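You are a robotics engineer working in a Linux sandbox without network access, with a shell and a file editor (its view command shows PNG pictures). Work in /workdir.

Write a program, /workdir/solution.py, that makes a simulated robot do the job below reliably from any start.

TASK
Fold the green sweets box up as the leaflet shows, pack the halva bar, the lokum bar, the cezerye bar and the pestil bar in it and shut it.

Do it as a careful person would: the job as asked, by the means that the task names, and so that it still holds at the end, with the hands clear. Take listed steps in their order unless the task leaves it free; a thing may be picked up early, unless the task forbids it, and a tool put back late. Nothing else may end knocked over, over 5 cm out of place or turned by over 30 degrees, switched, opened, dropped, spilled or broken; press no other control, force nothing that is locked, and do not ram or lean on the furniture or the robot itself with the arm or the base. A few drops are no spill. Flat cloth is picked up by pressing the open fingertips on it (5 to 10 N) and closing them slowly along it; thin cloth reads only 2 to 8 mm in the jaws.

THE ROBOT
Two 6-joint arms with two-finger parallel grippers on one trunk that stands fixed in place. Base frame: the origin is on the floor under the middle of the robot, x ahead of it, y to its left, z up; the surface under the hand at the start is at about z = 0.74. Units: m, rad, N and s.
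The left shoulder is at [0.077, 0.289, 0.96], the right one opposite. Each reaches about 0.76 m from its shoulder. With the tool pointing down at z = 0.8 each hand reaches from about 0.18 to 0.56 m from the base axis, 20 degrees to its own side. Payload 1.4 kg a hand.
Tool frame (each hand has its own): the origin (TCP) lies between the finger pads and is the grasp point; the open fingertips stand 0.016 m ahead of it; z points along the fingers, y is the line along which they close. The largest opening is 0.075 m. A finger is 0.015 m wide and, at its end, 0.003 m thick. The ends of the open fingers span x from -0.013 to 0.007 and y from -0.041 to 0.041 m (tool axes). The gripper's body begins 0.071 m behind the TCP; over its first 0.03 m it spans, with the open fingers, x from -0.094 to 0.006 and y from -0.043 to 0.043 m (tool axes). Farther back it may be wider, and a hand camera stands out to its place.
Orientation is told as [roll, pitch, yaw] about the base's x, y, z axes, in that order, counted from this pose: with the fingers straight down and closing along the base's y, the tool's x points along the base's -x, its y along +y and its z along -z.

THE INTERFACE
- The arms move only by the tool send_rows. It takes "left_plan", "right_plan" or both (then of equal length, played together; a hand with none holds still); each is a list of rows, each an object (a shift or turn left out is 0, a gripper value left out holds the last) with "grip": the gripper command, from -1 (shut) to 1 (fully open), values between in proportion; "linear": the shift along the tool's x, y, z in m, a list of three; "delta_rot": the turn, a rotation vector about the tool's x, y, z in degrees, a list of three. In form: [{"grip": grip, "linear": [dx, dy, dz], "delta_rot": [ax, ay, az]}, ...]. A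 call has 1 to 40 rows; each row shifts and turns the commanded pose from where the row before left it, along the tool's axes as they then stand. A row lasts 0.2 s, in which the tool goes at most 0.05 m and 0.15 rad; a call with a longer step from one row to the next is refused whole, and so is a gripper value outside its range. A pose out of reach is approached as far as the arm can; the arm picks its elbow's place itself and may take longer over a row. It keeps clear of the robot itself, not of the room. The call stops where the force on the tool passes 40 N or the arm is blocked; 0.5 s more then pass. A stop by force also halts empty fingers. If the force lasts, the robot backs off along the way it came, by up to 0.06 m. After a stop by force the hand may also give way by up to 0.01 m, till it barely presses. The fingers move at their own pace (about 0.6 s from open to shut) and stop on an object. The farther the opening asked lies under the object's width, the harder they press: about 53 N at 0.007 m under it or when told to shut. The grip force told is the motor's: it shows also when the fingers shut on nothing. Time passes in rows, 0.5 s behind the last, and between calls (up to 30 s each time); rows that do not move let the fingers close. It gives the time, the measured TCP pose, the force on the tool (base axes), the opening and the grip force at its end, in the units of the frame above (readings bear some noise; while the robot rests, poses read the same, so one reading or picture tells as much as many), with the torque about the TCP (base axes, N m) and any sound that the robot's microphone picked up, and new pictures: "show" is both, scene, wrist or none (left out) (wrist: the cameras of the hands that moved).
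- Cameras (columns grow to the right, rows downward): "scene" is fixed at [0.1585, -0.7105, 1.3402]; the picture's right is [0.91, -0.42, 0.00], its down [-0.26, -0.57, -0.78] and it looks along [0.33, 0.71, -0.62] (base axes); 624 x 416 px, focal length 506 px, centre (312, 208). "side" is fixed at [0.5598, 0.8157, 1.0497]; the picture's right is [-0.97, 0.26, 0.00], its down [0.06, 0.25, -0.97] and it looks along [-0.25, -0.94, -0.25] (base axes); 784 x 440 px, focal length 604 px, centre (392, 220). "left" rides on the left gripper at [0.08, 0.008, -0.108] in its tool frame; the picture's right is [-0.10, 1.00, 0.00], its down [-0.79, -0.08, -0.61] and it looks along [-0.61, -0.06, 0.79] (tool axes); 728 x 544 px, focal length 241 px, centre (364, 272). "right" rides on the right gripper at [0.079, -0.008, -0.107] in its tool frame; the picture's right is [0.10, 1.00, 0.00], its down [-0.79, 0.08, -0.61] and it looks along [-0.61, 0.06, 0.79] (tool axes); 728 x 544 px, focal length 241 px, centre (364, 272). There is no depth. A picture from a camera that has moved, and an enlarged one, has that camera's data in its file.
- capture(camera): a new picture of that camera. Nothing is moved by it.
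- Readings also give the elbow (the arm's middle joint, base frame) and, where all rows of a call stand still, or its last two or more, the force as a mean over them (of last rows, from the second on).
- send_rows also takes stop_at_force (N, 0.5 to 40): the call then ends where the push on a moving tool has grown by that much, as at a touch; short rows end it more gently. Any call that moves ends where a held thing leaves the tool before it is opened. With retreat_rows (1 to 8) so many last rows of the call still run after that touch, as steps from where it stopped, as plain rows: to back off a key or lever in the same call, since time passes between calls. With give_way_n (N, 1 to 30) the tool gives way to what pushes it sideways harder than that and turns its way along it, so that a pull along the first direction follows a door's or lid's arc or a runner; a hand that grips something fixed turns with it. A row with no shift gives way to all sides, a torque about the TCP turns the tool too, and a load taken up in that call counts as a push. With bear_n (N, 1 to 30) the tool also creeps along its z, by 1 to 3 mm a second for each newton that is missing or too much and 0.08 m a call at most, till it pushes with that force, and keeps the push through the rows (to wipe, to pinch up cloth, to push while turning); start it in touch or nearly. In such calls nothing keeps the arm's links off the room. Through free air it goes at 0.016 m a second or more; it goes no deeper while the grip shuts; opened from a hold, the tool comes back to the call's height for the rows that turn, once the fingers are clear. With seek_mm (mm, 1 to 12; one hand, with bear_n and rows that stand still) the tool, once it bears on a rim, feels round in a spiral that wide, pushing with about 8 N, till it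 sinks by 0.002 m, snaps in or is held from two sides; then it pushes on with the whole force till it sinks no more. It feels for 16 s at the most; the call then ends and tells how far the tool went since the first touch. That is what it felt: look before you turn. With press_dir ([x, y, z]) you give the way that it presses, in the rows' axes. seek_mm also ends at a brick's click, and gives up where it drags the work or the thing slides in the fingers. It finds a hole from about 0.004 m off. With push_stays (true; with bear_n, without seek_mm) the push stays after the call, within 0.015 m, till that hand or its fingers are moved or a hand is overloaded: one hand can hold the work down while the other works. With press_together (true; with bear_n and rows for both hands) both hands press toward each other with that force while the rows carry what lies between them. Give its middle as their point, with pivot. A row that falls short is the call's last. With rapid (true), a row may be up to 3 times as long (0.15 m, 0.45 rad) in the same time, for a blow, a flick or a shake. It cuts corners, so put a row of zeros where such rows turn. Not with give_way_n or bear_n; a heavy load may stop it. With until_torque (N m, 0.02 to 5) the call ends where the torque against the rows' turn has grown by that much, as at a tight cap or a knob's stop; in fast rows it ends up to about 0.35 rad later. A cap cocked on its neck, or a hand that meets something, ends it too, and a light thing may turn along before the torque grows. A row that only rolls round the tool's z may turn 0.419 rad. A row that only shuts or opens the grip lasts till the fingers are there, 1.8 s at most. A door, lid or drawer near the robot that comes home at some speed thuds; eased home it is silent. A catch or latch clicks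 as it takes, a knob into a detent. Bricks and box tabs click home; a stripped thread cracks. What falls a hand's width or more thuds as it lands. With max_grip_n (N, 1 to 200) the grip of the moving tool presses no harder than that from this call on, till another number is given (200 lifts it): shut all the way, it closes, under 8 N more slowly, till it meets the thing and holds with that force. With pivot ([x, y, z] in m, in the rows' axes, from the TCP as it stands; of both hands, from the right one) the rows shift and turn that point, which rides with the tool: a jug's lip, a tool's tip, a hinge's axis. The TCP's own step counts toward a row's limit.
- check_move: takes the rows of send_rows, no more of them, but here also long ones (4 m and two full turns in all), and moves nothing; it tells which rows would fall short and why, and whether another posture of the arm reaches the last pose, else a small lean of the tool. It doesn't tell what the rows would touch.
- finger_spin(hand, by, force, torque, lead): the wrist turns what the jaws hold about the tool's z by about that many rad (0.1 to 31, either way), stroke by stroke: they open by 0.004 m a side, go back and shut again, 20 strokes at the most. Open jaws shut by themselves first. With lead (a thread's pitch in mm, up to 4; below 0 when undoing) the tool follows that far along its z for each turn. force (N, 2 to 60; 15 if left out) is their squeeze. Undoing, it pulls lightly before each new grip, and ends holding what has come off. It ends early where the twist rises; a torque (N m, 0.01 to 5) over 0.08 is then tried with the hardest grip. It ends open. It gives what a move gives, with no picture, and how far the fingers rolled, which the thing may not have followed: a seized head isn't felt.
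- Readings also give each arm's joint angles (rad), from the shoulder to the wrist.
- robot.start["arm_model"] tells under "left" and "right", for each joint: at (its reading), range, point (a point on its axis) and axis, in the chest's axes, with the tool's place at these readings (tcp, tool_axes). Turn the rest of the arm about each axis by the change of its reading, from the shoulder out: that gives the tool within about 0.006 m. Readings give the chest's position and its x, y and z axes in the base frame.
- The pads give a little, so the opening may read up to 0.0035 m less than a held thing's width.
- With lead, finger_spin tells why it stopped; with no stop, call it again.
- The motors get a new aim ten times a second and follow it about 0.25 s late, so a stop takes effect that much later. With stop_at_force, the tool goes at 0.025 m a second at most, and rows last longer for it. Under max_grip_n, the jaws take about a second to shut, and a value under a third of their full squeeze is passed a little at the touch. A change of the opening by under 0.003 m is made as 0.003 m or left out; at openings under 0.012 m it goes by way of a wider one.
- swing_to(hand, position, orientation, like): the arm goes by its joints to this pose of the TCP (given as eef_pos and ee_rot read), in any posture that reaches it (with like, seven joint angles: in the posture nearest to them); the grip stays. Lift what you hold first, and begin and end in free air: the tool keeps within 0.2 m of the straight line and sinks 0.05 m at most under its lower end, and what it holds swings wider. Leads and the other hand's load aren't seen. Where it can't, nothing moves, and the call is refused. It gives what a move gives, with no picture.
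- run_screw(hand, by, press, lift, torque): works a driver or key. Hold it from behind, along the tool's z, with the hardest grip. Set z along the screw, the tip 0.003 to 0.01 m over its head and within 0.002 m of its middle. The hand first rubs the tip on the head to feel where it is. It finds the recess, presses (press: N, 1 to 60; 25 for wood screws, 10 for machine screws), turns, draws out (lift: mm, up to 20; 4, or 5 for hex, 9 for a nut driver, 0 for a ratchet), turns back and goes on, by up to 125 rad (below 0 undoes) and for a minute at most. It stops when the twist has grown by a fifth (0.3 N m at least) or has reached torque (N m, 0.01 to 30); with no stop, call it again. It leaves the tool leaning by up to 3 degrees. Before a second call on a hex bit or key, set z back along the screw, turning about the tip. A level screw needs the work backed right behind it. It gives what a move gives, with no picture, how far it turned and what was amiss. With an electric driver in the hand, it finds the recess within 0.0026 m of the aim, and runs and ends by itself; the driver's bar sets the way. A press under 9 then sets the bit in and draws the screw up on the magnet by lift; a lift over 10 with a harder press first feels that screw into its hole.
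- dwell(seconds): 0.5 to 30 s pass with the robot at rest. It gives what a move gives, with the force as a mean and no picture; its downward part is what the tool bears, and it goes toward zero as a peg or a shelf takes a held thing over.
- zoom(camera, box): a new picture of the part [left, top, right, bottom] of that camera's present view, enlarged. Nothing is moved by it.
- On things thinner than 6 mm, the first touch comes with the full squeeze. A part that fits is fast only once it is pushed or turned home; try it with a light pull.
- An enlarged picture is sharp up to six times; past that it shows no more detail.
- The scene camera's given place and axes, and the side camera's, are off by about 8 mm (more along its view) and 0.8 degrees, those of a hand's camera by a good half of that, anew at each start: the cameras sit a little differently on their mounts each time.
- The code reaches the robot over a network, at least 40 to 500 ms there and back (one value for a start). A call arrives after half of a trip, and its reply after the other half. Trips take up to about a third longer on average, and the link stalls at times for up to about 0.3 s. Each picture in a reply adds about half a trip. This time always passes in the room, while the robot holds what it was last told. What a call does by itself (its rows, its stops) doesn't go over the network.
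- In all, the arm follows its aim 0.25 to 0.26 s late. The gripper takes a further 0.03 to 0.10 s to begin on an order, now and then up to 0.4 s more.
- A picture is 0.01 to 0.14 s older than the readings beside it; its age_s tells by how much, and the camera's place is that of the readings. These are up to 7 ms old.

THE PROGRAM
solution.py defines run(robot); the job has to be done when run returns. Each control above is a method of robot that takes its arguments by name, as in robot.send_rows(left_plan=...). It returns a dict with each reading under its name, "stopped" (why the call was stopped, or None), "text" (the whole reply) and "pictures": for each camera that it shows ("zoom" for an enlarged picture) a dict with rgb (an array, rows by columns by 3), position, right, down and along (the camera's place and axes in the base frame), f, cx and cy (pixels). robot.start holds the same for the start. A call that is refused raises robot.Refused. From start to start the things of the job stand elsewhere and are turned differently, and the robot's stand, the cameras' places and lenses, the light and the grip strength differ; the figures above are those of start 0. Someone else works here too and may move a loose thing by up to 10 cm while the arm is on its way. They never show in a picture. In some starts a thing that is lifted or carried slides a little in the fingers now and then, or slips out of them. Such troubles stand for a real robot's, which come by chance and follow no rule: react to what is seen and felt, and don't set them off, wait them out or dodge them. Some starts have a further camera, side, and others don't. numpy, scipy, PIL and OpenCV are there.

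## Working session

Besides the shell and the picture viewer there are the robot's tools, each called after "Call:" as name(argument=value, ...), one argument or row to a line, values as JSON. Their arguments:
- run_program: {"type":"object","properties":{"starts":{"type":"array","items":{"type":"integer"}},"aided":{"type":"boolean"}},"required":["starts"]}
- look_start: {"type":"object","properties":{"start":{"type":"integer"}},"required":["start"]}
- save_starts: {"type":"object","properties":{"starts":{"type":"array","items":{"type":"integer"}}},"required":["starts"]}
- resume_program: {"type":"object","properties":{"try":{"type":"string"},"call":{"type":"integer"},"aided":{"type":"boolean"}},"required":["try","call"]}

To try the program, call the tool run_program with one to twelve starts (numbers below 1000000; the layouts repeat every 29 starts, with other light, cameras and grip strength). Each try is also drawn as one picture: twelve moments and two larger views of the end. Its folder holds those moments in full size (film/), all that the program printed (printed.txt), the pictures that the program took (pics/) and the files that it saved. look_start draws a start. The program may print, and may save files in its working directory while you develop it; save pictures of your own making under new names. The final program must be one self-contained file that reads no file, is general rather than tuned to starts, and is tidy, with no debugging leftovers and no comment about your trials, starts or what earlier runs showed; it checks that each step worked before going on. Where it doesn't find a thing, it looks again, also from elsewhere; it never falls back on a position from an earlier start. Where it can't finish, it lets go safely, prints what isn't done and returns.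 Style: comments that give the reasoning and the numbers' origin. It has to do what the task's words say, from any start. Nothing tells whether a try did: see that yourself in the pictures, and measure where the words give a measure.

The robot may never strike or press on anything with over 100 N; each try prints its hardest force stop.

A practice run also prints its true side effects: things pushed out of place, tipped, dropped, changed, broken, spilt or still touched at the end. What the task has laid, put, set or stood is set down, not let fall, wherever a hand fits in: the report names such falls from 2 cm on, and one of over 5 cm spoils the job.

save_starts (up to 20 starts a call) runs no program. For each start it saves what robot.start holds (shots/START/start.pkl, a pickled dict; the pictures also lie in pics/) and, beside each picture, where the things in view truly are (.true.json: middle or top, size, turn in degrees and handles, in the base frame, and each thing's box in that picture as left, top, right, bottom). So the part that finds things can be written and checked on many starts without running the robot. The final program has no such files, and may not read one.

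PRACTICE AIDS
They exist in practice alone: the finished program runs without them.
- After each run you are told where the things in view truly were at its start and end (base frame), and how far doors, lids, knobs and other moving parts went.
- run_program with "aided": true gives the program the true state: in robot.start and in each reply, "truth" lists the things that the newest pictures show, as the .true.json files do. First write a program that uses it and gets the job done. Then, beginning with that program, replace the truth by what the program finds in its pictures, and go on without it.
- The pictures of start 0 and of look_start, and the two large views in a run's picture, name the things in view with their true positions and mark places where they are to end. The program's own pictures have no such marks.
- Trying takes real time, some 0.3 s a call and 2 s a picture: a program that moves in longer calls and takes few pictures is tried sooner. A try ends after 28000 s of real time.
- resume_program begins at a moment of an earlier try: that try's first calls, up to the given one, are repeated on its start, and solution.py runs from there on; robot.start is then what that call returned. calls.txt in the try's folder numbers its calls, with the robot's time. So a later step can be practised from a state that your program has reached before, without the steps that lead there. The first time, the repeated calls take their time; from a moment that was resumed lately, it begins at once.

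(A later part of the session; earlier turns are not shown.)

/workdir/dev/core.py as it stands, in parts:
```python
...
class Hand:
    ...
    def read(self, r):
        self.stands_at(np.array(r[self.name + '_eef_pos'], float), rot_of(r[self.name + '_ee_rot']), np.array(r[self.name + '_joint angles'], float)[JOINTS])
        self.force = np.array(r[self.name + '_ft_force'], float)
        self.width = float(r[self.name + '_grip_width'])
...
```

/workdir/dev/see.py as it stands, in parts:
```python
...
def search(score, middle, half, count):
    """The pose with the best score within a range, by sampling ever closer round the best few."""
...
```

Call:
run_program(
  starts=[1,7,12,23,17,28],
  aided=true,
)

```text
start 1: the program ran to its end; ended at 751 s after 561 calls; force stops 0; side effects: none; picture: runs/084_start1/film.png
truly, at the start (base frame, m): green sweets box middle [0.416, 0.061, 0.741], turned 19.0 degrees; halva bar middle [0.291, 0.396, 0.749], turned 41.0 degrees; green sweets box inside top [0.416, 0.062, 0.743], turned 19.0 degrees; lokum bar middle [0.604, 0.426, 0.749], turned -43.0 degrees; cezerye bar middle [0.277, -0.187, 0.749], turned -6.0 degrees; pestil bar middle [0.441, -0.275, 0.749], turned -46.0 degrees; green sweets box lid flap middle [0.336, 0.3, 0.741], turned to 0.0 degrees (shut 90.0, open 0.0); green sweets box lid middle [0.361, 0.225, 0.741], turned to -0.0 degrees (shut 90.0, open 0.0); green sweets box right lid wing middle [0.463, 0.262, 0.741], turned to 0.0 degrees (shut 90.0, open 0.0); green sweets box left front ear middle [0.332, -0.064, 0.741], turned to -0.0 degrees (shut 90.0, open 0.0); green sweets box left lid wing middle [0.257, 0.193, 0.741], turned to 0.0 degrees (shut 90.0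, open 0.0); green sweets box left side middle [0.303, 0.023, 0.741], turned to 0.0 degrees (shut 90.0, open 0.0); green sweets box back wall middle [0.388, 0.145, 0.741], turned to -0.0 degrees (shut 90.0, open 0.0); green sweets box right back ear middle [0.501, 0.183, 0.741], turned to 0.0 degrees (shut 90.0, open 0.0); green sweets box left back ear middle [0.275, 0.107, 0.741], turned to 0.0 degrees (shut 90.0, open 0.0); green sweets box front wall middle [0.445, -0.024, 0.741], turned to -0.0 degrees (shut 90.0, open 0.0)
truly, at the end (base frame, m): green sweets box middle [0.432, 0.058, 0.742], turned 19.0 degrees; halva bar middle [0.291, 0.396, 0.749], turned 41.0 degrees; green sweets box inside top [0.431, 0.059, 0.743], turned 19.0 degrees; lokum bar middle [0.604, 0.426, 0.749], turned -43.0 degrees; cezerye bar middle [0.277, -0.187, 0.749], turned -6.0 degrees; pestil bar middle [0.441, -0.275, 0.749], turned -46.0 degrees; green sweets box lid flap middle [0.347, 0.296, 0.741], turned to 0.0 degrees (shut 90.0, open 0.0); green sweets box lid middle [0.374, 0.221, 0.742], turned to -0.0 degrees (shut 90.0, open 0.0); green sweets box left lid wing middle [0.271, 0.187, 0.742], turned to 0.0 degrees (shut 90.0, open 0.0); green sweets box left back ear middle [0.305, 0.107, 0.763], turned to -0.4 degrees (shut 90.0, open 0.0); green sweets box right lid wing middle [0.476, 0.26, 0.742], turned to 0.0 degrees (shut 90.0, open 0.0); green sweets box back wall middle [0.402, 0.142, 0.742], turned to 0.0 degrees (shut 90.0, open 0.0); green sweets box right back ear middle [0.508, 0.175, 0.762], turned to -29.2 degrees (shut 90.0, open 0.0); green sweets box left front ear middle [0.365, -0.063, 0.763], turned to -0.4 degrees (shut 90.0, open 0.0); green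 sweets box left side middle [0.335, 0.023, 0.763], turned to 74.0 degrees (shut 90.0, open 0.0); green sweets box inner wall middle [0.479, -0.075, 0.742], turned to 0.0 degrees (shut 90.0, open 0.0)
truly, parts that move: green sweets box lid flap turns from 90 (shut) to 0 (open) degrees: 0 at the start, 0 to 0 on the way, 0 at the end; green sweets box lid turns from 90 (shut) to 0 (open) degrees: -0 at the start, -0.1 to -0 on the way, -0 at the end; green sweets box right lid wing turns from 90 (shut) to 0 (open) degrees: 0 at the start, 0 to 0 on the way, 0 at the end; green sweets box left front ear turns from 90 (shut) to 0 (open) degrees: -0 at the start, -0.5 to -0 on the way, -0.4 at the end; green sweets box left lid wing turns from 90 (shut) to 0 (open) degrees: 0 at the start, 0 to 0 on the way, 0 at the end; green sweets box left side turns from 90 (shut) to 0 (open) degrees: 0 at the start, 0 to 125.8 on the way, 74 at the end; green sweets box back wall turns from 90 (shut) to 0 (open) degrees: -0 at the start, -0 to -0 on the way, 0 at the end; green sweets box right back ear turns from 90 (shut) to 0 (open) degrees: 0 at the start, -38 to 0.1 on the way, -29.2 at the end
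{'side- edge': 1, 'side-': 1, 'side+ edge': 2, 'side+': 2, 'fear+': 9}

start 7: the program ran to its end; ended at 2189 s after 1351 calls; force stops 0; side effects: none; picture: runs/084_start7/film.png
truly, at the start (base frame, m): green sweets box middle [0.394, -0.186, 0.741], turned 9.0 degrees; halva bar middle [0.297, 0.228, 0.749], turned 61.0 degrees; green sweets box inside top [0.394, -0.184, 0.743], turned 9.0 degrees; lokum bar middle [0.627, 0.201, 0.749], turned -118.0 degrees; cezerye bar middle [0.319, -0.429, 0.749], turned -13.0 degrees; pestil bar middle [0.487, -0.405, 0.749], turned -77.0 degrees; green sweets box left lid wing middle [0.259, -0.029, 0.741], turned to 0.0 degrees (shut 90.0, open 0.0); green sweets box lid middle [0.367, -0.015, 0.741], turned to -0.0 degrees (shut 90.0, open 0.0); green sweets box lid flap middle [0.354, 0.064, 0.741], turned to 0.0 degrees (shut 90.0, open 0.0); green sweets box left back ear middle [0.263, -0.117, 0.741], turned to 0.0 degrees (shut 90.0, open 0.0); green sweets box back wall middle [0.38, -0.098, 0.741], turned to -0.0 degrees (shut 90.0, open 0.0); green sweets box left front ear middle [0.291, -0.295, 0.741], turned to -0.0 degrees (shut 90.0, open 0.0); green sweets box left side middle [0.276, -0.205, 0.741], turned to 0.0 degrees (shut 90.0, open 0.0); green sweets box front wall middle [0.408, -0.274, 0.741], turned to -0.0 degrees (shut 90.0, open 0.0); green sweets box wall top middle [0.412, -0.299, 0.741], turned to -0.0 degrees (shut 90.0, open 0.0); green sweets box inner wall middle [0.416, -0.324, 0.741], turned to 0.0 degrees (shut 90.0, open 0.0)
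truly, at the end (base frame, m): green sweets box middle [0.366, -0.154, 0.742], turned 20.0 degrees; halva bar middle [0.297, 0.228, 0.749], turned 61.0 degrees; green sweets box inside top [0.365, -0.152, 0.743], turned 20.0 degrees; lokum bar middle [0.627, 0.201, 0.749], turned -118.0 degrees; cezerye bar middle [0.319, -0.429, 0.749], turned -13.0 degrees; pestil bar middle [0.487, -0.405, 0.749], turned -77.0 degrees; green sweets box left front ear middle [0.321, -0.241, 0.768], turned to 82.7 degrees (shut 90.0, open 0.0); green sweets box inner wall middle [0.402, -0.253, 0.774], turned to 1.5 degrees (shut 90.0, open 0.0); green sweets box left side middle [0.272, -0.188, 0.764], turned to 80.3 degrees (shut 90.0, open 0.0); green sweets box wall top middle [0.404, -0.258, 0.749], turned to 95.0 degrees (shut 90.0, open 0.0); green sweets box front wall middle [0.396, -0.238, 0.744], turned to 5.7 degrees (shut 90.0, open 0.0); green sweets box left back ear middle [0.272, -0.118, 0.768], turned to 83.5 degrees (shut 90.0, open 0.0); green sweets box right front ear middle [0.458, -0.192, 0.77], turned to 81.4 degrees (shut 90.0, open 0.0); green sweets box lid flap middle [0.279, 0.084, 0.742], turned to 0.0 degrees (shut 90.0, open 0.0); green sweets box right side middle [0.461, -0.119, 0.764], turned to 77.2 degrees (shut 90.0, open 0.0); green sweets box back wall middle [0.335, -0.07, 0.742], turned to -0.0 degrees (shut 90.0, open 0.0)
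truly, parts that move: green sweets box left lid wing turns from 90 (shut) to 0 (open) degrees: 0 at the start, 0 to 0 on the way, 0 at the end; green sweets box lid turns from 90 (shut) to 0 (open) degrees: -0 at the start, -0.1 to 0.1 on the way, 0 at the end; green sweets box lid flap turns from 90 (shut) to 0 (open) degrees: 0 at the start, 0 to 0 on the way, 0 at the end; green sweets box left back ear turns from 90 (shut) to 0 (open) degrees: 0 at the start, -15.7 to 146.8 on the way, 83.5 at the end; green sweets box back wall turns from 90 (shut) to 0 (open) degrees: -0 at the start, -0.1 to 0.3 on the way, -0 at the end; green sweets box left front ear turns from 90 (shut) to 0 (open) degrees: -0 at the start, -15.6 to 147.2 on the way, 82.7 at the end; green sweets box left side turns from 90 (shut) to 0 (open) degrees: 0 at the start, 0 to 137.6 on the way, 80.3 at the end; green sweets box front wall turns from 90 (shut) to 0 (open) degrees: -0 at the start, -1 to 21.3 on the way, 5.7 at the end
{'side- edge': 1, 'side-': 2, 'side+ edge': 1, 'side+': 1, 'fear+': 1, 'fear-': 1, 'bear+': 1, 'bear-': 1, 'side+ upright': 4, 'side- upright': 2, 'inner edge': 4, 'front': 8, 'roll': 9}

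start 12: the program ran to its end; ended at 2563 s after 1807 calls; force stops 0; side effects: none; picture: runs/084_start12/film.png
truly, at the start (base frame, m): green sweets box middle [0.37, 0.008, 0.741], turned 1.0 degrees; halva bar middle [0.567, 0.266, 0.749], turned -8.0 degrees; green sweets box inside top [0.37, 0.01, 0.743], turned 1.0 degrees; lokum bar middle [0.356, 0.365, 0.749], turned 61.0 degrees; cezerye bar middle [0.582, -0.415, 0.749], turned 62.0 degrees; pestil bar middle [0.287, -0.271, 0.749], turned -114.0 degrees; green sweets box left front ear middle [0.252, -0.085, 0.741], turned to -0.0 degrees (shut 90.0, open 0.0); green sweets box back wall middle [0.368, 0.098, 0.741], turned to -0.0 degrees (shut 90.0, open 0.0); green sweets box inner wall middle [0.372, -0.132, 0.741], turned to 0.0 degrees (shut 90.0, open 0.0); green sweets box left back ear middle [0.25, 0.095, 0.741], turned to 0.0 degrees (shut 90.0, open 0.0); green sweets box wall top middle [0.371, -0.107, 0.741], turned to -0.0 degrees (shut 90.0, open 0.0); green sweets box front wall middle [0.371, -0.081, 0.741], turned to -0.0 degrees (shut 90.0, open 0.0); green sweets box lid middle [0.367, 0.182, 0.741], turned to -0.0 degrees (shut 90.0, open 0.0); green sweets box left lid wing middle [0.258, 0.183, 0.741], turned to 0.0 degrees (shut 90.0, open 0.0); green sweets box left side middle [0.251, 0.007, 0.741], turned to 0.0 degrees (shut 90.0, open 0.0); green sweets box lid flap middle [0.366, 0.261, 0.741], turned to 0.0 degrees (shut 90.0, open 0.0)
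truly, at the end (base frame, m): green sweets box middle [0.432, -0.051, 0.741], turned 15.0 degrees; halva bar middle [0.446, -0.041, 0.752], turned -75.0 degrees; green sweets box inside top [0.432, -0.049, 0.743], turned 15.0 degrees; lokum bar middle [0.415, -0.05, 0.752], turned -75.0 degrees; cezerye bar middle [0.376, -0.06, 0.752], turned 106.0 degrees; pestil bar middle [0.489, -0.035, 0.752], turned 104.0 degrees; green sweets box lid flap middle [0.383, 0.134, 0.852], turned to 72.5 degrees (shut 90.0, open 0.0); green sweets box left front ear middle [0.382, -0.129, 0.764], turned to 89.5 degrees (shut 90.0, open 0.0); green sweets box left lid wing middle [0.306, 0.067, 0.807], turned to 89.8 degrees (shut 90.0, open 0.0); green sweets box lid middle [0.393, 0.099, 0.793], turned to 33.2 degrees (shut 90.0, open 0.0); green sweets box wall top middle [0.448, -0.112, 0.787], turned to 89.9 degrees (shut 90.0, open 0.0); green sweets box left side middle [0.338, -0.075, 0.764], turned to 89.2 degrees (shut 90.0, open 0.0); green sweets box right lid wing middle [0.484, 0.113, 0.807], turned to 89.8 degrees (shut 90.0, open 0.0); green sweets box front wall middle [0.449, -0.115, 0.764], turned to 89.3 degrees (shut 90.0, open 0.0); green sweets box inner wall middle [0.447, -0.109, 0.764], turned to 89.2 degrees (shut 90.0, open 0.0); green sweets box back wall middle [0.409, 0.035, 0.746], turned to 10.7 degrees (shut 90.0, open 0.0)
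truly, parts that move: green sweets box left front ear turns from 90 (shut) to 0 (open) degrees: -0 at the start, -4.7 to 144.8 on the way, 89.5 at the end; green sweets box back wall turns from 90 (shut) to 0 (open) degrees: -0 at the start, -0.4 to 37.2 on the way, 10.7 at the end; green sweets box inner wall turns from 90 (shut) to 0 (open) degrees: 0 at the start, 0 to 110.2 on the way, 89.2 at the end; green sweets box left back ear turns from 90 (shut) to 0 (open) degrees: 0 at the start, -4.7 to 145 on the way, 81.2 at the end; green sweets box wall top turns from 90 (shut) to 0 (open) degrees: -0 at the start, -0 to 91.3 on the way, 89.9 at the end; green sweets box front wall turns from 90 (shut) to 0 (open) degrees: -0 at the start, -0 to 90.6 on the way, 89.3 at the end; green sweets box lid turns from 90 (shut) to 0 (open) degrees: -0 at the start, -0.3 to 69.7 on the way, 33.2 at the end; green sweets box left lid wing turns from 90 (shut) to 0 (open) degrees: 0 at the start, 0 to 164.5 on the way, 89.8 at the end
{'side+ edge': 1, 'side+': 2, 'side- edge': 1, 'side-': 1, 'fear+': 2, 'fear-': 1, 'bear+': 5, 'bear-': 1, 'side- upright': 4, 'inner edge': 1, 'front': 1, 'roll': 1, 'flap edge': 2, 'flap': 2, 'wing+ edge': 2, 'wing+': 1, 'wing- edge': 1, 'wing-': 7, 'halva': 2, 'lokum': 1, 'cezerye': 1, 'pestil': 1, 'lift': 1, 'raise': 9}

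start 23: the program ran to its end; ended at 2111 s after 1306 calls; force stops 19, the hardest at 62 N; side effects: none; picture: runs/084_start23/film.png
truly, at the start (base frame, m): green sweets box middle [0.358, 0.125, 0.741], turned -167.0 degrees; halva bar middle [0.373, 0.373, 0.749], turned 5.0 degrees; green sweets box inside top [0.359, 0.123, 0.743], turned -167.0 degrees; lokum bar middle [0.224, 0.419, 0.749], turned 78.0 degrees; cezerye bar middle [0.353, -0.224, 0.749], turned 30.0 degrees; pestil bar middle [0.193, -0.212, 0.749], turned 116.0 degrees; green sweets box right lid wing middle [0.293, -0.072, 0.741], turned to 0.0 degrees (shut 90.0, open 0.0); green sweets box right back ear middle [0.263, 0.011, 0.741], turned to 0.0 degrees (shut 90.0, open 0.0); green sweets box inner wall middle [0.325, 0.261, 0.741], turned to 0.0 degrees (shut 90.0, open 0.0); green sweets box wall top middle [0.331, 0.237, 0.741], turned to -0.0 degrees (shut 90.0, open 0.0); green sweets box front wall middle [0.337, 0.211, 0.741], turned to -0.0 degrees (shut 90.0, open 0.0); green sweets box left front ear middle [0.452, 0.242, 0.741], turned to -0.0 degrees (shut 90.0, open 0.0); green sweets box lid middle [0.398, -0.044, 0.741], turned to -0.0 degrees (shut 90.0, open 0.0); green sweets box back wall middle [0.379, 0.038, 0.741], turned to -0.0 degrees (shut 90.0, open 0.0); green sweets box right side middle [0.242, 0.097, 0.741], turned to 0.0 degrees (shut 90.0, open 0.0); green sweets box lid flap middle [0.417, -0.121, 0.741], turned to 0.0 degrees (shut 90.0, open 0.0)
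truly, at the end (base frame, m): green sweets box middle [0.275, 0.075, 0.742], turned 163.0 degrees; halva bar middle [0.373, 0.373, 0.749], turned 5.0 degrees; green sweets box inside top [0.275, 0.074, 0.743], turned 163.0 degrees; lokum bar middle [0.224, 0.419, 0.749], turned 78.0 degrees; cezerye bar middle [0.354, -0.227, 0.749], turned 28.0 degrees; pestil bar middle [0.187, -0.243, 0.749], turned 141.0 degrees; green sweets box wall top middle [0.302, 0.164, 0.781], turned to 56.5 degrees (shut 90.0, open 0.0); green sweets box inner wall middle [0.296, 0.144, 0.794], turned to 41.9 degrees (shut 90.0, open 0.0); green sweets box right front ear middle [0.221, 0.161, 0.771], turned to 83.1 degrees (shut 90.0, open 0.0); green sweets box front wall middle [0.298, 0.152, 0.76], turned to 53.5 degrees (shut 90.0, open 0.0); green sweets box left lid wing middle [0.329, -0.124, 0.742], turned to 0.5 degrees (shut 90.0, open 0.0); green sweets box lid flap middle [0.203, -0.167, 0.742], turned to 0.0 degrees (shut 90.0, open 0.0); green sweets box left front ear middle [0.362, 0.119, 0.767], turned to 82.8 degrees (shut 90.0, open 0.0); green sweets box lid middle [0.226, -0.091, 0.741], turned to 0.0 degrees (shut 90.0, open 0.0); green sweets box right side middle [0.176, 0.105, 0.763], turned to 72.7 degrees (shut 90.0, open 0.0); green sweets box left back ear middle [0.327, -0.013, 0.766], turned to 74.3 degrees (shut 90.0, open 0.0)
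truly, parts that move: green sweets box right lid wing turns from 90 (shut) to 0 (open) degrees: 0 at the start, 0 to 0.1 on the way, 0.1 at the end; green sweets box right back ear turns from 90 (shut) to 0 (open) degrees: 0 at the start, -1.3 to 144.6 on the way, 81.6 at the end; green sweets box inner wall turns from 90 (shut) to 0 (open) degrees: 0 at the start, -0.8 to 72.5 on the way, 41.9 at the end; green sweets box wall top turns from 90 (shut) to 0 (open) degrees: -0 at the start, -0 to 97.1 on the way, 56.5 at the end; green sweets box front wall turns from 90 (shut) to 0 (open) degrees: -0 at the start, -0.1 to 92.8 on the way, 53.5 at the end; green sweets box left front ear turns from 90 (shut) to 0 (open) degrees: -0 at the start, -17.4 to 140.4 on the way, 82.8 at the end; green sweets box lid turns from 90 (shut) to 0 (open) degrees: -0 at the start, -0 to 0.2 on the way, 0 at the end; green sweets box back wall turns from 90 (shut) to 0 (open) degrees: -0 at the start, -0.4 to 0.6 on the way, -0 at the end
{'side- edge': 1, 'side-': 1, 'side+ edge': 3, 'side+': 2, 'fear+': 1, 'fear-': 1, 'bear+': 1, 'bear-': 1, 'side+ upright': 5, 'side- upright': 4, 'inner edge': 2, 'front': 1, 'roll': 9}

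start 17: the program ran to its end; ended at 2283 s after 1417 calls; force stops 1, the hardest at 40 N; side effects: none; picture: runs/084_start17/film.png
truly, at the start (base frame, m): green sweets box middle [0.371, 0.039, 0.741], turned 6.0 degrees; halva bar middle [0.431, 0.532, 0.749], turned -130.0 degrees; green sweets box inside top [0.371, 0.041, 0.743], turned 6.0 degrees; lokum bar middle [0.4, 0.405, 0.749], turned 119.0 degrees; cezerye bar middle [0.315, -0.347, 0.749], turned 55.0 degrees; pestil bar middle [0.201, -0.226, 0.749], turned 33.0 degrees; green sweets box lid middle [0.353, 0.211, 0.741], turned to -0.0 degrees (shut 90.0, open 0.0); green sweets box lid flap middle [0.345, 0.29, 0.741], turned to 0.0 degrees (shut 90.0, open 0.0); green sweets box left lid wing middle [0.245, 0.203, 0.741], turned to 0.0 degrees (shut 90.0, open 0.0); green sweets box back wall middle [0.362, 0.128, 0.741], turned to -0.0 degrees (shut 90.0, open 0.0); green sweets box right lid wing middle [0.461, 0.225, 0.741], turned to 0.0 degrees (shut 90.0, open 0.0); green sweets box left back ear middle [0.244, 0.115, 0.741], turned to 0.0 degrees (shut 90.0, open 0.0); green sweets box right back ear middle [0.48, 0.139, 0.741], turned to 0.0 degrees (shut 90.0, open 0.0); green sweets box left side middle [0.253, 0.027, 0.741], turned to 0.0 degrees (shut 90.0, open 0.0); green sweets box right side middle [0.49, 0.051, 0.741], turned to 0.0 degrees (shut 90.0, open 0.0); green sweets box front wall middle [0.381, -0.05, 0.741], turned to -0.0 degrees (shut 90.0, open 0.0)
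truly, at the end (base frame, m): green sweets box middle [0.374, 0.015, 0.741], turned -5.0 degrees; halva bar middle [0.436, 0.014, 0.752], turned 84.0 degrees; green sweets box inside top [0.374, 0.017, 0.743], turned -5.0 degrees; lokum bar middle [0.399, 0.015, 0.752], turned 88.0 degrees; cezerye bar middle [0.356, 0.023, 0.752], turned 85.0 degrees; pestil bar middle [0.311, 0.026, 0.752], turned 86.0 degrees; green sweets box lid flap middle [0.392, 0.22, 0.834], turned to 73.1 degrees (shut 90.0, open 0.0); green sweets box left lid wing middle [0.296, 0.177, 0.796], turned to 90.0 degrees (shut 90.0, open 0.0); green sweets box lid middle [0.389, 0.176, 0.78], turned to 31.9 degrees (shut 90.0, open 0.0); green sweets box right lid wing middle [0.481, 0.16, 0.796], turned to 86.4 degrees (shut 90.0, open 0.0); green sweets box left back ear middle [0.309, 0.089, 0.764], turned to 78.9 degrees (shut 90.0, open 0.0); green sweets box back wall middle [0.382, 0.104, 0.743], turned to 3.8 degrees (shut 90.0, open 0.0); green sweets box wall top middle [0.368, -0.048, 0.786], turned to 92.0 degrees (shut 90.0, open 0.0); green sweets box right back ear middle [0.452, 0.076, 0.764], turned to 79.4 degrees (shut 90.0, open 0.0); green sweets box left front ear middle [0.301, -0.042, 0.764], turned to 89.6 degrees (shut 90.0, open 0.0); green sweets box front wall middle [0.368, -0.052, 0.764], turned to 89.3 degrees (shut 90.0, open 0.0)
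truly, parts that move: green sweets box lid turns from 90 (shut) to 0 (open) degrees: -0 at the start, -0 to 67.9 on the way, 31.9 at the end; green sweets box lid flap turns from 90 (shut) to 0 (open) degrees: 0 at the start, 0 to 130.2 on the way, 73.1 at the end; green sweets box left lid wing turns from 90 (shut) to 0 (open) degrees: 0 at the start, 0 to 160.2 on the way, 90 at the end; green sweets box back wall turns from 90 (shut) to 0 (open) degrees: -0 at the start, -0.7 to 3.8 on the way, 3.8 at the end; green sweets box right lid wing turns from 90 (shut) to 0 (open) degrees: 0 at the start, 0 to 157 on the way, 86.4 at the end; green sweets box left back ear turns from 90 (shut) to 0 (open) degrees: 0 at the start, -0.4 to 140.1 on the way, 78.9 at the end; green sweets box right back ear turns from 90 (shut) to 0 (open) degrees: 0 at the start, -11 to 140.5 on the way, 79.4 at the end; green sweets box left side turns from 90 (shut) to 0 (open) degrees: 0 at the start, 0 to 123.4 on the way, 89.5 at the end
{'side- edge': 1, 'side-': 1, 'side+ edge': 1, 'side+': 2, 'fear+': 1, 'fear-': 1, 'bear+': 1, 'bear-': 1, 'side+ upright': 2, 'side- upright': 4, 'inner edge': 2, 'front': 1, 'roll': 1, 'flap edge': 2, 'flap': 1, 'wing+ edge': 2, 'wing+': 1, 'wing- edge': 2, 'wing-': 2, 'halva': 1, 'lokum': 1, 'cezerye': 1, 'pestil': 2, 'lift': 1, 'raise': 9}

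start 28: the program ran to its end; ended at 1601 s after 973 calls; force stops 0; side effects: none; picture: runs/084_start28/film.png
truly, at the start (base frame, m): green sweets box middle [0.499, 0.122, 0.741], turned 3.0 degrees; halva bar middle [0.384, 0.4, 0.749], turned -131.0 degrees; green sweets box inside top [0.499, 0.124, 0.743], turned 3.0 degrees; lokum bar middle [0.67, 0.287, 0.749], turned 0.0 degrees; cezerye bar middle [0.38, -0.232, 0.749], turned 107.0 degrees; pestil bar middle [0.538, -0.199, 0.749], turned -16.0 degrees; green sweets box left back ear middle [0.376, 0.205, 0.741], turned to 0.0 degrees (shut 90.0, open 0.0); green sweets box left lid wing middle [0.382, 0.293, 0.741], turned to 0.0 degrees (shut 90.0, open 0.0); green sweets box left side middle [0.38, 0.116, 0.741], turned to 0.0 degrees (shut 90.0, open 0.0); green sweets box left front ear middle [0.385, 0.025, 0.741], turned to -0.0 degrees (shut 90.0, open 0.0); green sweets box back wall middle [0.495, 0.211, 0.741], turned to -0.0 degrees (shut 90.0, open 0.0); green sweets box lid middle [0.491, 0.295, 0.741], turned to -0.0 degrees (shut 90.0, open 0.0); green sweets box lid flap middle [0.487, 0.374, 0.741], turned to 0.0 degrees (shut 90.0, open 0.0); green sweets box inner wall middle [0.506, -0.018, 0.741], turned to 0.0 degrees (shut 90.0, open 0.0); green sweets box front wall middle [0.504, 0.033, 0.741], turned to -0.0 degrees (shut 90.0, open 0.0); green sweets box wall top middle [0.505, 0.007, 0.741], turned to -0.0 degrees (shut 90.0, open 0.0)
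truly, at the end (base frame, m): green sweets box middle [0.47, 0.056, 0.742], turned 12.0 degrees; halva bar middle [0.382, 0.407, 0.749], turned -137.0 degrees; green sweets box inside top [0.47, 0.058, 0.743], turned 12.0 degrees; lokum bar middle [0.751, 0.254, 0.749], turned 38.0 degrees; cezerye bar middle [0.38, -0.232, 0.749], turned 107.0 degrees; pestil bar middle [0.538, -0.199, 0.749], turned -16.0 degrees; green sweets box left lid wing middle [0.328, 0.207, 0.742], turned to 0.1 degrees (shut 90.0, open 0.0); green sweets box lid flap middle [0.419, 0.304, 0.741], turned to 0.0 degrees (shut 90.0, open 0.0); green sweets box lid middle [0.435, 0.226, 0.741], turned to 0.0 degrees (shut 90.0, open 0.0); green sweets box left back ear middle [0.377, 0.107, 0.771], turned to 78.0 degrees (shut 90.0, open 0.0); green sweets box back wall middle [0.452, 0.144, 0.741], turned to -0.0 degrees (shut 90.0, open 0.0); green sweets box right lid wing middle [0.541, 0.25, 0.742], turned to 0.2 degrees (shut 90.0, open 0.0); green sweets box left side middle [0.368, 0.035, 0.763], turned to 69.3 degrees (shut 90.0, open 0.0); green sweets box right back ear middle [0.544, 0.141, 0.774], turned to 77.7 degrees (shut 90.0, open 0.0); green sweets box left front ear middle [0.407, -0.025, 0.773], turned to 81.9 degrees (shut 90.0, open 0.0); green sweets box inner wall middle [0.499, -0.082, 0.742], turned to 0.1 degrees (shut 90.0, open 0.0)
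truly, parts that move: green sweets box left back ear turns from 90 (shut) to 0 (open) degrees: 0 at the start, -0.8 to 142.7 on the way, 78 at the end; green sweets box left lid wing turns from 90 (shut) to 0 (open) degrees: 0 at the start, 0 to 0.1 on the way, 0.1 at the end; green sweets box left side turns from 90 (shut) to 0 (open) degrees: 0 at the start, 0 to 120.1 on the way, 69.3 at the end; green sweets box left front ear turns from 90 (shut) to 0 (open) degrees: -0 at the start, -0.8 to 147.2 on the way, 81.9 at the end; green sweets box back wall turns from 90 (shut) to 0 (open) degrees: -0 at the start, -0.5 to 0.3 on the way, -0 at the end; green sweets box lid turns from 90 (shut) to 0 (open) degrees: -0 at the start, -0 to -0 on the way, 0 at the end; green sweets box lid flap turns from 90 (shut) to 0 (open) degrees: 0 at the start, 0 to 0 on the way, 0 at the end; green sweets box inner wall turns from 90 (shut) to 0 (open) degrees: 0 at the start, 0 to 0.1 on the way, 0.1 at the end
{'side- edge': 1, 'side-': 2, 'side+ edge': 2, 'side+': 6, 'fear+': 2, 'fear-': 2, 'bear+': 5, 'bear-': 2, 'side+ upright': 9}
```

```bash
cd /workdir; for s in 1 7 12 17 23 28; do grep STEP runs/084_start$s/log.txt | tail -1; done; cat > dev/sl.sh <<'E'
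#!/bin/bash
# compact log: sl.sh dir from-pattern lines
awk -v p="$2" 'index($0,p){f=1} f' /workdir/runs/$1/log.txt | sed -E 's/ t [0-9]+ real [0-9]+ cpu [0-9]+//; s/\.0([],])/\1/g; s/, /,/g' | grep -v "^look [0-9]* [lr] .*\] -\?[0-9] $" | head -${3:-40} | cut -c1-${4:-170}
E
chmod +x dev/sl.sh; dev/sl.sh 084_start1 "STEP side+ #1" 22
```

```text
STEP end call 559 t 751 real 1070 cpu 100
STEP end call 1349 t 2187 real 3107 cpu 219
STEP end call 1805 t 2562 real 3852 cpu 417
STEP end call 1415 t 2282 real 3180 cpu 330
STEP end call 1304 t 2110 real 2844 cpu 205
STEP end call 971 t 1600 real 2188 cpu 256
STEP side+ #1 call 103
READY left 628 0.67
BAIL 0.0
look 133 lrss 668/774 off [0,3,1] 0 fear+ -6/0
  now [424,67] 20 side+ 63 fear+ -6 side- 75 fear- -2
STEP side+ #2 call 136
READY left 1218 0.95
look 165 lrss 600/742 off [1,2,1] 0 fear+ 3/-33 bear+ -1/-29
  now [425,67] 20 side+ 87 fear+ 3 side- 75 fear- -2
STEP fear+ #1 call 168
READY right 2221 0.88
look 173 l 99/137 off [1,0,2] 1 fear+ 3/-33 bear+ -1/-29
  SEARCH same 0.66 0.66
look 176 r 149/226 off [-1,2,2] 1 fear+ 3/-33 bear+ -1/-29
look 212 lrss 716/892 off [1,3,1] 0 fear+ 4/-33 bear+ 0/-29
  now [427,66] 20 side+ 85 fear+ 4 side- 75 fear- -2
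STEP fear+ #2 call 215
READY right 191 0.89
  SEARCH same 0.61 0.63
look 217 r 140/231 off [0,3,1] 0 fear+ 4/-33 bear+ -0/-29
look 252 lrss 717/900 off [1,4,1] 0 side+ 84/87 fear+ 4/-33 bear+ 0/-29
  now [427,66] 20 side+ 84 fear+ 4 side- 75 fear- -2
```

```bash
cd /workdir; cat > dev/st.py <<'E'
import sys,re
# one line per step: name, READY, events, estimate changes and errors
for d in sys.argv[1].split(','):
    L=open(f'/workdir/runs/{d}/log.txt').read().split('STEP ')[1:]; prev={}; out=[]
    for b in L:
        ls=b.split('\n'); name=ls[0].split(' call ')[0]; call=ls[0].split(' call ')[1].split()[0]; o=[]; now=None; err=''
        for l in ls[1:]:
            w=l.split()
            if not w: continue
            if w[0]=='READY': o.append(w[1][0]+w[3])
            elif w[0]=='SLIDE': o.append('S')
            elif w[0] in('BAIL','STOP','SHORT','RESYNC'): o.append(w[0]+(w[1] if w[0]=='BAIL' else ''))
            elif w[0] in('TROUBLE','CLICKS','GIVE','PACK','near','grip','laid','PEEK','tucked','MISS','TUCK','DONE','Traceback','out','bar') or 'Error' in w[0]: o.append('<'+re.sub(r'\.0\b|(?<=,) ','',' '.join(w))[:90]+'>')
            elif w[0]=='SEARCH' and w[1]=='moved': o.append('MOVED')
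            elif w[0]=='now': t=l.split(']')[1].split(); now=dict(zip(t[1::2],map(int,t[2::2])))
            elif w[0]=='look' and len(w[2])>1: err=' '.join(f'{a} {b}/{c}' for a,b,c in re.findall(r'([a-z+-]+) (-?\d+)/(-?\d+)',l.split(']')[-1]) if abs(int(b)-int(c))>5)
        ch=''
        if now is not None:
            ch=' '.join(f'{k} {now.get(k,0)}' for k in sorted(set(now)|set(prev)) if abs(now.get(k,0)-prev.get(k,0))>3 or k==name.split()[0]); prev=now
        o=[x for i,x in enumerate(o) if i==0 or x!=o[i-1]]
        out.append(f'{call} {name}: {" ".join(o)} > {ch}'+(f' !{err}' if err else ''))
    pat=sys.argv[2] if len(sys.argv)>2 else '.'
    print('==',d); print('\n'.join(l for l in out if re.search(pat,l.split(':')[0])))
E
python3 dev/st.py 084_start28,084_start7 | cut -c1-150
```

```text
== 084_start28
12 side- edge #1: l0.97 > side- 12
26 side- #1: l0.85 > fear- -4 side- 73
69 side+ edge #1: S l1.17 l1.02 > side+ 8 side- 69
108 side+ edge #2: l1.03 > side+ 13
121 side+ #1: l0.68 BAIL0.7 > side+ 61
155 side+ #2: l0.96 > side+ 73 !side+ 73/86 fear+ -1/-33 bear+ -0/-34
185 fear+ #1: S l1.11 r0.97 > fear+ -34 side+ 87 !bear+ -3/-33
260 fear+ #2: r0.91 BAIL0.0 > fear+ 76 side+ 81 !bear+ -6/-33
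305 fear- #1: S l1.21 S l1.21 S l1.21 N-9 <TROUBLE out of reach> > fear- 0
367 fear- #2: l0.12 > fear- 82 !bear+ -9/-32
408 bear+ #1: S l1.05 l0.96 BAIL0.0 > bear+ -29
461 bear+ #2: l0.86 MOVED BAIL0.0 > bear+ 5 side+ 76 !side+ 76/44 bear+ 5/-4
500 bear+ #3: l0.86 > bear+ -4 side+ 72 !side+ 72/44
540 bear+ #4: l0.84 BAIL0.0 > bear+ 4 side+ 63
569 side+ #3: l0.67 <TROUBLE no way for the holding hand> > side+ 61 side- 69
578 side+ #4: l0.7 STOP BAIL0.0 MOVED > fear+ 71 side+ 62 side- 73
619 bear+ #5: l0.91 BAIL0.0 > bear+ 73 side+ 58 !side+ 58/36
663 side+ #5: l0.83 > bear+ 78 side+ 55
703 side+ #6: l0.83 > side+ 55
739 bear- #1: l0.95 > bear- 60 side- 68
780 side- #2: r0.96 MOVED > side- 72
817 bear- #2: l0.96 > bear- 74 !side- 71/61
857 side+ upright #1: l1.17 MOVED <TROUBLE the box has moved> > bear- 78 side+ 54 side- 66
872 side+ upright #2: l1.14 > side+ 54
884 side+ upright #3: l1.14 > side+ 54
898 side+ upright #4: l1.14 > side+ 54
912 side+ upright #5: l1.11 > side+ 54
923 side+ upright #6: l1.14 > side+ 54
935 side+ upright #7: l1.12 > side+ 54
946 side+ upright #8: l1.08 > side+ 54
957 side+ upright #9: l1.11 <GIVE UP the step "side+ upright" has failed again and again> > side+ 54
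971 end: <PEEK 973 inner 0 back -0 lid 0 flap 0 wing+ 0 side- 69 wing- 0 0> > 
== 084_start7
12 side- edge #1: r1.1 > side- 12
27 side- #1: r0.75 BAIL0.0 > side- 57
64 side- #2: r0.92 > bear- -14 side- 80 !fear- 3/-16
93 side+ edge #1: r1.11 > side+ 12
109 side+ #1: S r1.1 l0.84 BAIL0.0 > side+ 76 !fear- 3/-16
165 fear+ #1: r0.83 > fear+ 81
211 fear- #1: r1.12 > fear- 83
255 bear+ #1: l1.0 > bear+ 83
298 bear- #1: S r1.2 l0.84 > bear- 84
365 side+ upright #1: r1.05 > side+ 76
385 side+ upright #2: r1.05 > side+ 76
402 side+ upright #3: r1.01 > side+ 77
418 side- upright #1: r1.21 > side- 84
435 inner edge #1: r0.95 > 
449 inner edge #2: r0.92 > inner 2
464 inner edge #3: r0.94 > inner 4
477 inner edge #4: r0.92 > inner 3
489 front #1: r0.72 BAIL0.0 > front 6 inner 15 top 24 !top 24/41 inner 15/-0
527 front #2: r0.84 > front 8 top 28 !top 28/44 inner 15/0
563 front #3: r0.86 > front 7 inner 10 top 35 !top 35/45 inner 10/0
597 front #4: r0.85 > front 8 !top 35/46 inner 8/0
633 side+ upright #4: r1.02 > side+ 76 !top 35/45 inner 10/0
656 front #5: r0.83 BAIL0.0 > front 7 top 40 !top 40/46 inner 7/1
675 front #6: r0.88 BAIL0.0 > front 7 inner 0 top 44
714 front #7: r0.82 > front 9 top 49
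747 front #8: r0.87 > front 7 inner -6 top 57 !top 57/51 inner -6/0
790 roll #1: S r1.21 r0.67 <CLICKS 0> > front 38 inner 3 top 33 !front 38/7 top 33/94
877 roll #2: r0.65 <CLICKS 0> > front 44 inner 23 top 43 !front 44/6 top 43/94 inner 23/2
931 roll #3: r0.62 <CLICKS 0> > inner 3 top 33 !front 43/6 top 33/94
988 roll #4: r0.6 <CLICKS 0> >  !front 40/6 top 34/94
1042 side- upright #2: r1.17 > side- 84 !front 37/6 top 35/94
1063 roll #5: r0.64 <CLICKS 0> > fear+ 80 front 43 inner 0 !front 43/6 top 34/95
1121 roll #6: r0.66 <CLICKS 0> >  !front 43/6 top 34/95
1175 roll #7: r0.65 <CLICKS 0> >  !front 43/6 top 34/95
1231 roll #8: r0.69 <CLICKS 0> >  !front 43/6 top 33/95
1288 roll #9: r0.76 <CLICKS 0> <GIVE UP the step "roll" has failed again and again> > inner 4 !front 40/6 top 36/95
1349 end: <PEEK 1351 front 6 top 95 inner 2 back -0 flap 0 side+ 77 side- 80 0> > 
```

```bash
cd /workdir; python3 dev/st.py 084_start12,084_start17 | cut -c1-230 | grep -v "raise #[4-9]"; python3 dev/st.py 084_start23 'side|front|roll #[1-4]|inner' | cut -c1-150
```

```text
== 084_start12
12 side+ edge #1: l1.02 > side+ 10
24 side+ #1: l0.59 BAIL0.2 > side+ 64
58 side+ #2: l0.95 > fear+ 4 side+ 86 !fear+ 4/-34 bear+ -0/-34
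96 side- edge #1: l1.02 > side- 12
112 side- #1: S l0.95 r0.83 MOVED > bear- -6 fear- -6 side- 77 !fear+ 5/-34 bear+ -0/-34
172 fear+ #1: r1.0 > fear+ 0 !fear+ 1/-34 bear+ -0/-34
207 fear+ #2: r0.97 > fear+ 81 !fear+ 81/-34 bear+ -0/-34
248 fear- #1: r1.09 > fear- 81 side- 72 !fear+ 81/-34 bear+ -0/-34
286 bear+ #1: l0.96 >  !bear+ 1/-34
329 bear+ #2: l0.96 >  !bear+ 2/-34
372 bear+ #3: l0.98 > bear+ 2 !bear+ 2/-34
406 bear+ #4: l0.95 > bear+ 0 !bear+ 1/-34
444 bear+ #5: l0.82 > bear+ 80 !fear+ 78/-34 bear+ 80/-34
487 bear- #1: l1.01 > bear- 81 !fear+ 78/-34
525 side- upright #1: l1.18 > side- 75 !bear+ 80/-34
545 side- upright #2: l1.17 > side- 75
561 side- upright #3: l1.16 > side- 75
577 side- upright #4: r1.16 > side- 76 !fear+ 77/-33
595 inner edge #1: r0.97 > inner 6 top 4 !fear+ 77/-33 bear+ 81/-34
610 front #1: r0.86 > front 42 top 25 !fear+ 76/-34 bear+ 81/-34
653 roll #1: S r1.18 r0.78 STOP <CLICKS 2> > front 91 inner 99 side- 82 top 81 !top 81/90 inner 99/89 bear+ 82/-34 side- 82/89 fear- 78/90
742 flap edge #1: l1.12 > flap 11 side- 87 top 86 !inner 97/89 bear+ 82/-34
758 flap edge #2: l1.08 > flap 17 top 90 !inner 97/89 bear+ 82/-34
771 flap #1: l0.82 BAIL0.0 > flap 54 !inner 100/89 bear+ 82/-34
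807 flap #2: l0.99 > flap 70 !inner 99/89 bear+ 83/-34
844 wing+ edge #1: S l1.19 l1.06 > wing+ 10 !top 96/90 inner 99/89 bear+ 84/-34
878 wing+ edge #2: l1.04 > wing+ 19 !top 97/90 inner 98/89 bear+ 85/-34
891 wing+ #1: S l1.18 l0.85 > front 82 inner 93 side- 85 wing+ 90 !bear+ 85/-34
956 wing- edge #1: S r1.2 l1.11 > wing- 13 !top 99/90 bear+ 85/-34 fear- 76/90
991 wing- #1: S r1.16 r0.86 BAIL0.0 > front 81 wing- 15 !bear+ 85/-34 fear- 74/90
1042 wing- #2: r0.88 BAIL0.0 > wing- 15 !bear+ 85/-34 fear- 73/90
1068 wing- #3: r0.88 BAIL0.0 > wing- 15 !bear+ 84/-34
1093 wing- #4: r0.85 BAIL0.0 > wing- 48 !bear+ 85/-34 fear- 72/90
1123 wing- #5: r1.0 STOP BAIL0.0 > wing- 58 !bear+ 85/-34 wing- 58/67
1150 wing- #6: r1.05 MOVED > wing- 65 !bear+ 86/-34 fear- 70/90
1185 wing- #7: r1.02 > wing- 90 !bear+ 86/-34 fear- 69/90
1224 halva #1: l0.58 <PACK halva -20 left -32 18 0 0.068> RESYNC <near [-3,1,0] -3 0.68> <grip 32 4.8> STOP <TROUBLE the halva bar is not in the jaws> > fear- 74 flap 70 front 89 top 101 wing- 86 !top 101/90 side- 83/90 wing- 86/9
1249 halva #2: <bar halva [615,260] 0.34> RESYNC <bar halva [614,257] 0.5> l0.78 <PACK halva 20 left -32 0 0 0.068> RESYNC <near [-2,0,0] -1 0.83> <grip 31.9 5.4> <grip 31.9 6.2> <laid [[21,43],[20,-42]] 0.92> >  !top 102/90 fear+
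1298 lokum #1: l1.08 <PACK lokum -20 left -32 0 0 0.068> RESYNC <near [-3,-2,0] -1 0.95> <grip 31.9 5.6> <grip 31.9 5.9> <laid [[-21,42],[-21,-43]] 0.91> >  !top 102/90 fear+ 81/-60 bear+ 89/-34 side- 83/90 fear- 75/90
1334 cezerye #1: r0.6 <PACK cezerye -60 right -24 -18 0 0.068> RESYNC <near [-8,-7,0] 0 0.73> <grip 32 3.8> RESYNC <grip 31.8 4.9> <laid [[-62,-30],[-62,55]] 0.52> >  !top 102/90 fear+ 82/-60 bear+ 90/-34 side- 83/90 wing- 86/93
1371 pestil #1: S r1.12 r0.86 <PACK pestil 60 right 0 0 0 0.068> <near [-3,-6,0] 0 0.82> <grip 31.9 6.3> <grip 31.9 6.5> <laid [[57,41],[56,-44]] 0.79> >  !top 101/90 fear+ 81/-60 bear+ 91/-34 side- 82/89
1429 lift #1: S r1.21 l0.4 <out of reach left [0.329 0.003 0.888] -0.07> > back 6 lid 13 side+ 92 !top 100/90 fear+ 83/-67 side- 83/89 fear- 80/90 wing- 83/90
1491 raise #1: l0.85 > back 11 flap 72 lid 22 !top 100/90 fear+ 85/-67 side- 82/89 fear- 79/90 wing- 83/90
1529 raise #2: l0.93 > lid 27 !top 100/90 fear+ 84/-67 side- 82/89 fear- 79/90 wing- 83/90
1561 raise #3: l0.97 > back 22 lid 13 !top 101/90 lid 13/32 fear+ 85/-67 side- 82/89 fear- 79/90
1805 end: <PEEK 1807 front 89 top 90 inner 89 back 11 lid 33 flap 72 wing+ 90 side- 89 wing- 90 0> > 
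== 084_start17
13 side- edge #1: l1.02 > side- 12
25 side- #1: S l1.21 STOP BAIL60.3 S l1.21 S l1.21 l0.56 > side- 76
108 side+ edge #1: S l1.21 l1.02 > side+ 10
145 side+ #1: l0.57 BAIL0.0 > side+ 11
172 side+ #2: l0.58 > bear+ -11 fear+ -10 side+ 81
211 fear+ #1: r0.84 > fear+ 79
254 fear- #1: r1.03 > fear- 86 side- 70
293 bear+ #1: l0.97 > bear+ 80
335 bear- #1: l0.88 > bear- 80
376 side+ upright #1: l1.12 > side+ 84
396 side- upright #1: l1.18 > side- 75
412 side- upright #2: r1.16 > side- 76
430 side- upright #3: l1.17 > side- 76
447 inner edge #1: r0.97 > inner 3 top 5
462 inner edge #2: r0.94 > inner 5
474 front #1: r0.85 > front 45 side+ 79 top 23 !top 23/29
522 side+ upright #2: l1.11 > side+ 83 !top 23/29
543 side- upright #4: l1.14 > side- 75 !top 22/29
559 roll #1: S r1.19 r0.97 STOP <CLICKS 2> > front 93 inner 94 top 86 !top 86/92 inner 94/87 fear+ 78/90 side- 76/90 fear- 84/90
643 flap edge #1: l1.18 > flap 11 !top 83/92 inner 97/87 fear+ 77/90 side- 78/90
658 flap edge #2: l1.14 > flap 18 side- 83 !top 82/92 inner 97/87 fear+ 76/90 side- 83/90
670 flap #1: l0.88 > bear- 78 flap 74 side- 89 !inner 99/87
712 wing+ edge #1: l1.13 > wing+ 11 !inner 98/87 fear+ 77/90
728 wing+ edge #2: l1.08 > top 89 wing+ 18 !inner 100/87 fear+ 78/90
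740 wing+ #1: l0.69 > wing+ 87 !inner 101/87
782 wing- edge #1: S r1.18 l0.97 > inner 106 wing- 11 !inner 106/87 fear- 82/90
818 wing- edge #2: l0.91 > wing- 19 !inner 107/87
830 wing- #1: l0.64 MOVED > wing- 73 !inner 105/87
876 wing- #2: l0.65 > wing- 89 !inner 105/87 fear+ 78/90
914 halva #1: l1.03 <PACK halva 60 left 0 0 0 0.068> <near [-16,5,0] 2 0.88> <grip 32 5> <grip 32 4.2> <laid [[60,44],[60,-41]] 0.84> >  !inner 107/87 fear+ 78/90
951 lokum #1: l1.16 <PACK lokum 20 left -16 0 0 0.068> <near [-14,10,0] 1 0.94> <grip 32 5.2> <grip 32 5.9> <laid [[20,41],[21,-44]] 0.86> >  !inner 107/87 fear+ 78/90
980 cezerye #1: r1.17 <PACK cezerye -20 right -8 0 0 0.068> <near [1,-5,0] 0 0.72> <grip 31.7 7.2> <grip 31.7 6.2> <laid [[-15,-25],[-19,60]] 0.57> > top 86 !top 86/92 inner 104/87 fear+ 79/90
1014 pestil #1: r-0.21 <PACK pestil None right 24 0 0 0.068> <near [2,1,0] 2 0.77> <grip 32 5.9> <grip 32 6.5> <laid [[-5,-251],[36,-176]] 0.76> > side- 85 !inner 104/87 fear+ 78/90
1044 pestil #2: r1.03 <PACK pestil -60 right -8 0 0 0.068> <near [3,-1,0] -2 0.82> <grip 32 5.7> <grip 32 6.3> <laid [[-64,-33],[-65,52]] 0.69> >  !top 84/92 inner 106/87 fear+ 80/90
1072 lift #1: l1.01 > back 4 lid 18 !inner 107/87 fear+ 79/90 fear- 79/90
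1106 raise #1: l0.85 > lid 22 !top 86/92 inner 106/87 fear+ 80/90 fear- 79/90
1148 raise #2: l0.85 > lid 26 !inner 106/87 fear+ 79/90 fear- 78/90
1184 raise #3: l0.89 >  !top 86/92 inner 106/87 fear+ 79/90
1415 end: <PEEK 1417 front 89 top 92 back 4 lid 32 flap 73 wing+ 86 wing- 90 0> > 
== 084_start23
13 side- edge #1: l1.17 > side- 12
25 side- #1: l0.77 > bear- -18 fear- -18 side- 83
67 side+ edge #1: l0.97 > 
85 side+ edge #2: l0.92 > 
98 side+ edge #3: l0.86 > side+ 11
110 side+ #1: S l1.04 l0.73 > side+ 73
316 side+ #2: l0.94 > side+ 73
426 side+ upright #1: l1.17 > side+ 72
445 side+ upright #2: l1.15 > side+ 72
462 side+ upright #3: l1.16 > side+ 72
478 side+ upright #4: l1.14 > side+ 72
495 side- upright #1: l1.07 > side- 84
512 inner edge #1: l0.99 > top 6
526 inner edge #2: l0.99 > inner 2
538 front #1: l0.84 > front 39 inner 6 top 29 !side- 86/80
580 roll #1: S l1.17 l0.79 STOP <CLICKS 0> MOVED > front 59 inner 23 top 41 !top 41/58 inner 23/6
667 roll #2: l0.75 STOP <CLICKS 0> > inner 53 top 35 !top 35/56 inner 53/33
736 roll #3: l0.85 STOP <CLICKS 0> > inner 43 top 54
800 side- upright #2: l1.11 MOVED <TROUBLE the box has moved> > side- 83
815 side+ upright #5: r1.12 > side+ 71
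833 roll #4: S l1.11 l0.51 STOP <CLICKS 0> > inner 54 top 42 !top 42/56 inner 54/41
1191 side- upright #3: l1.16 RESYNC > bear- 79 inner 32 side- 70 top 64 !top 64/54 inner 32/40 fear- 86/79
1211 side- upright #4: r1.08 > bear- 75 side- 85 !top 62/54 inner 30/40
```

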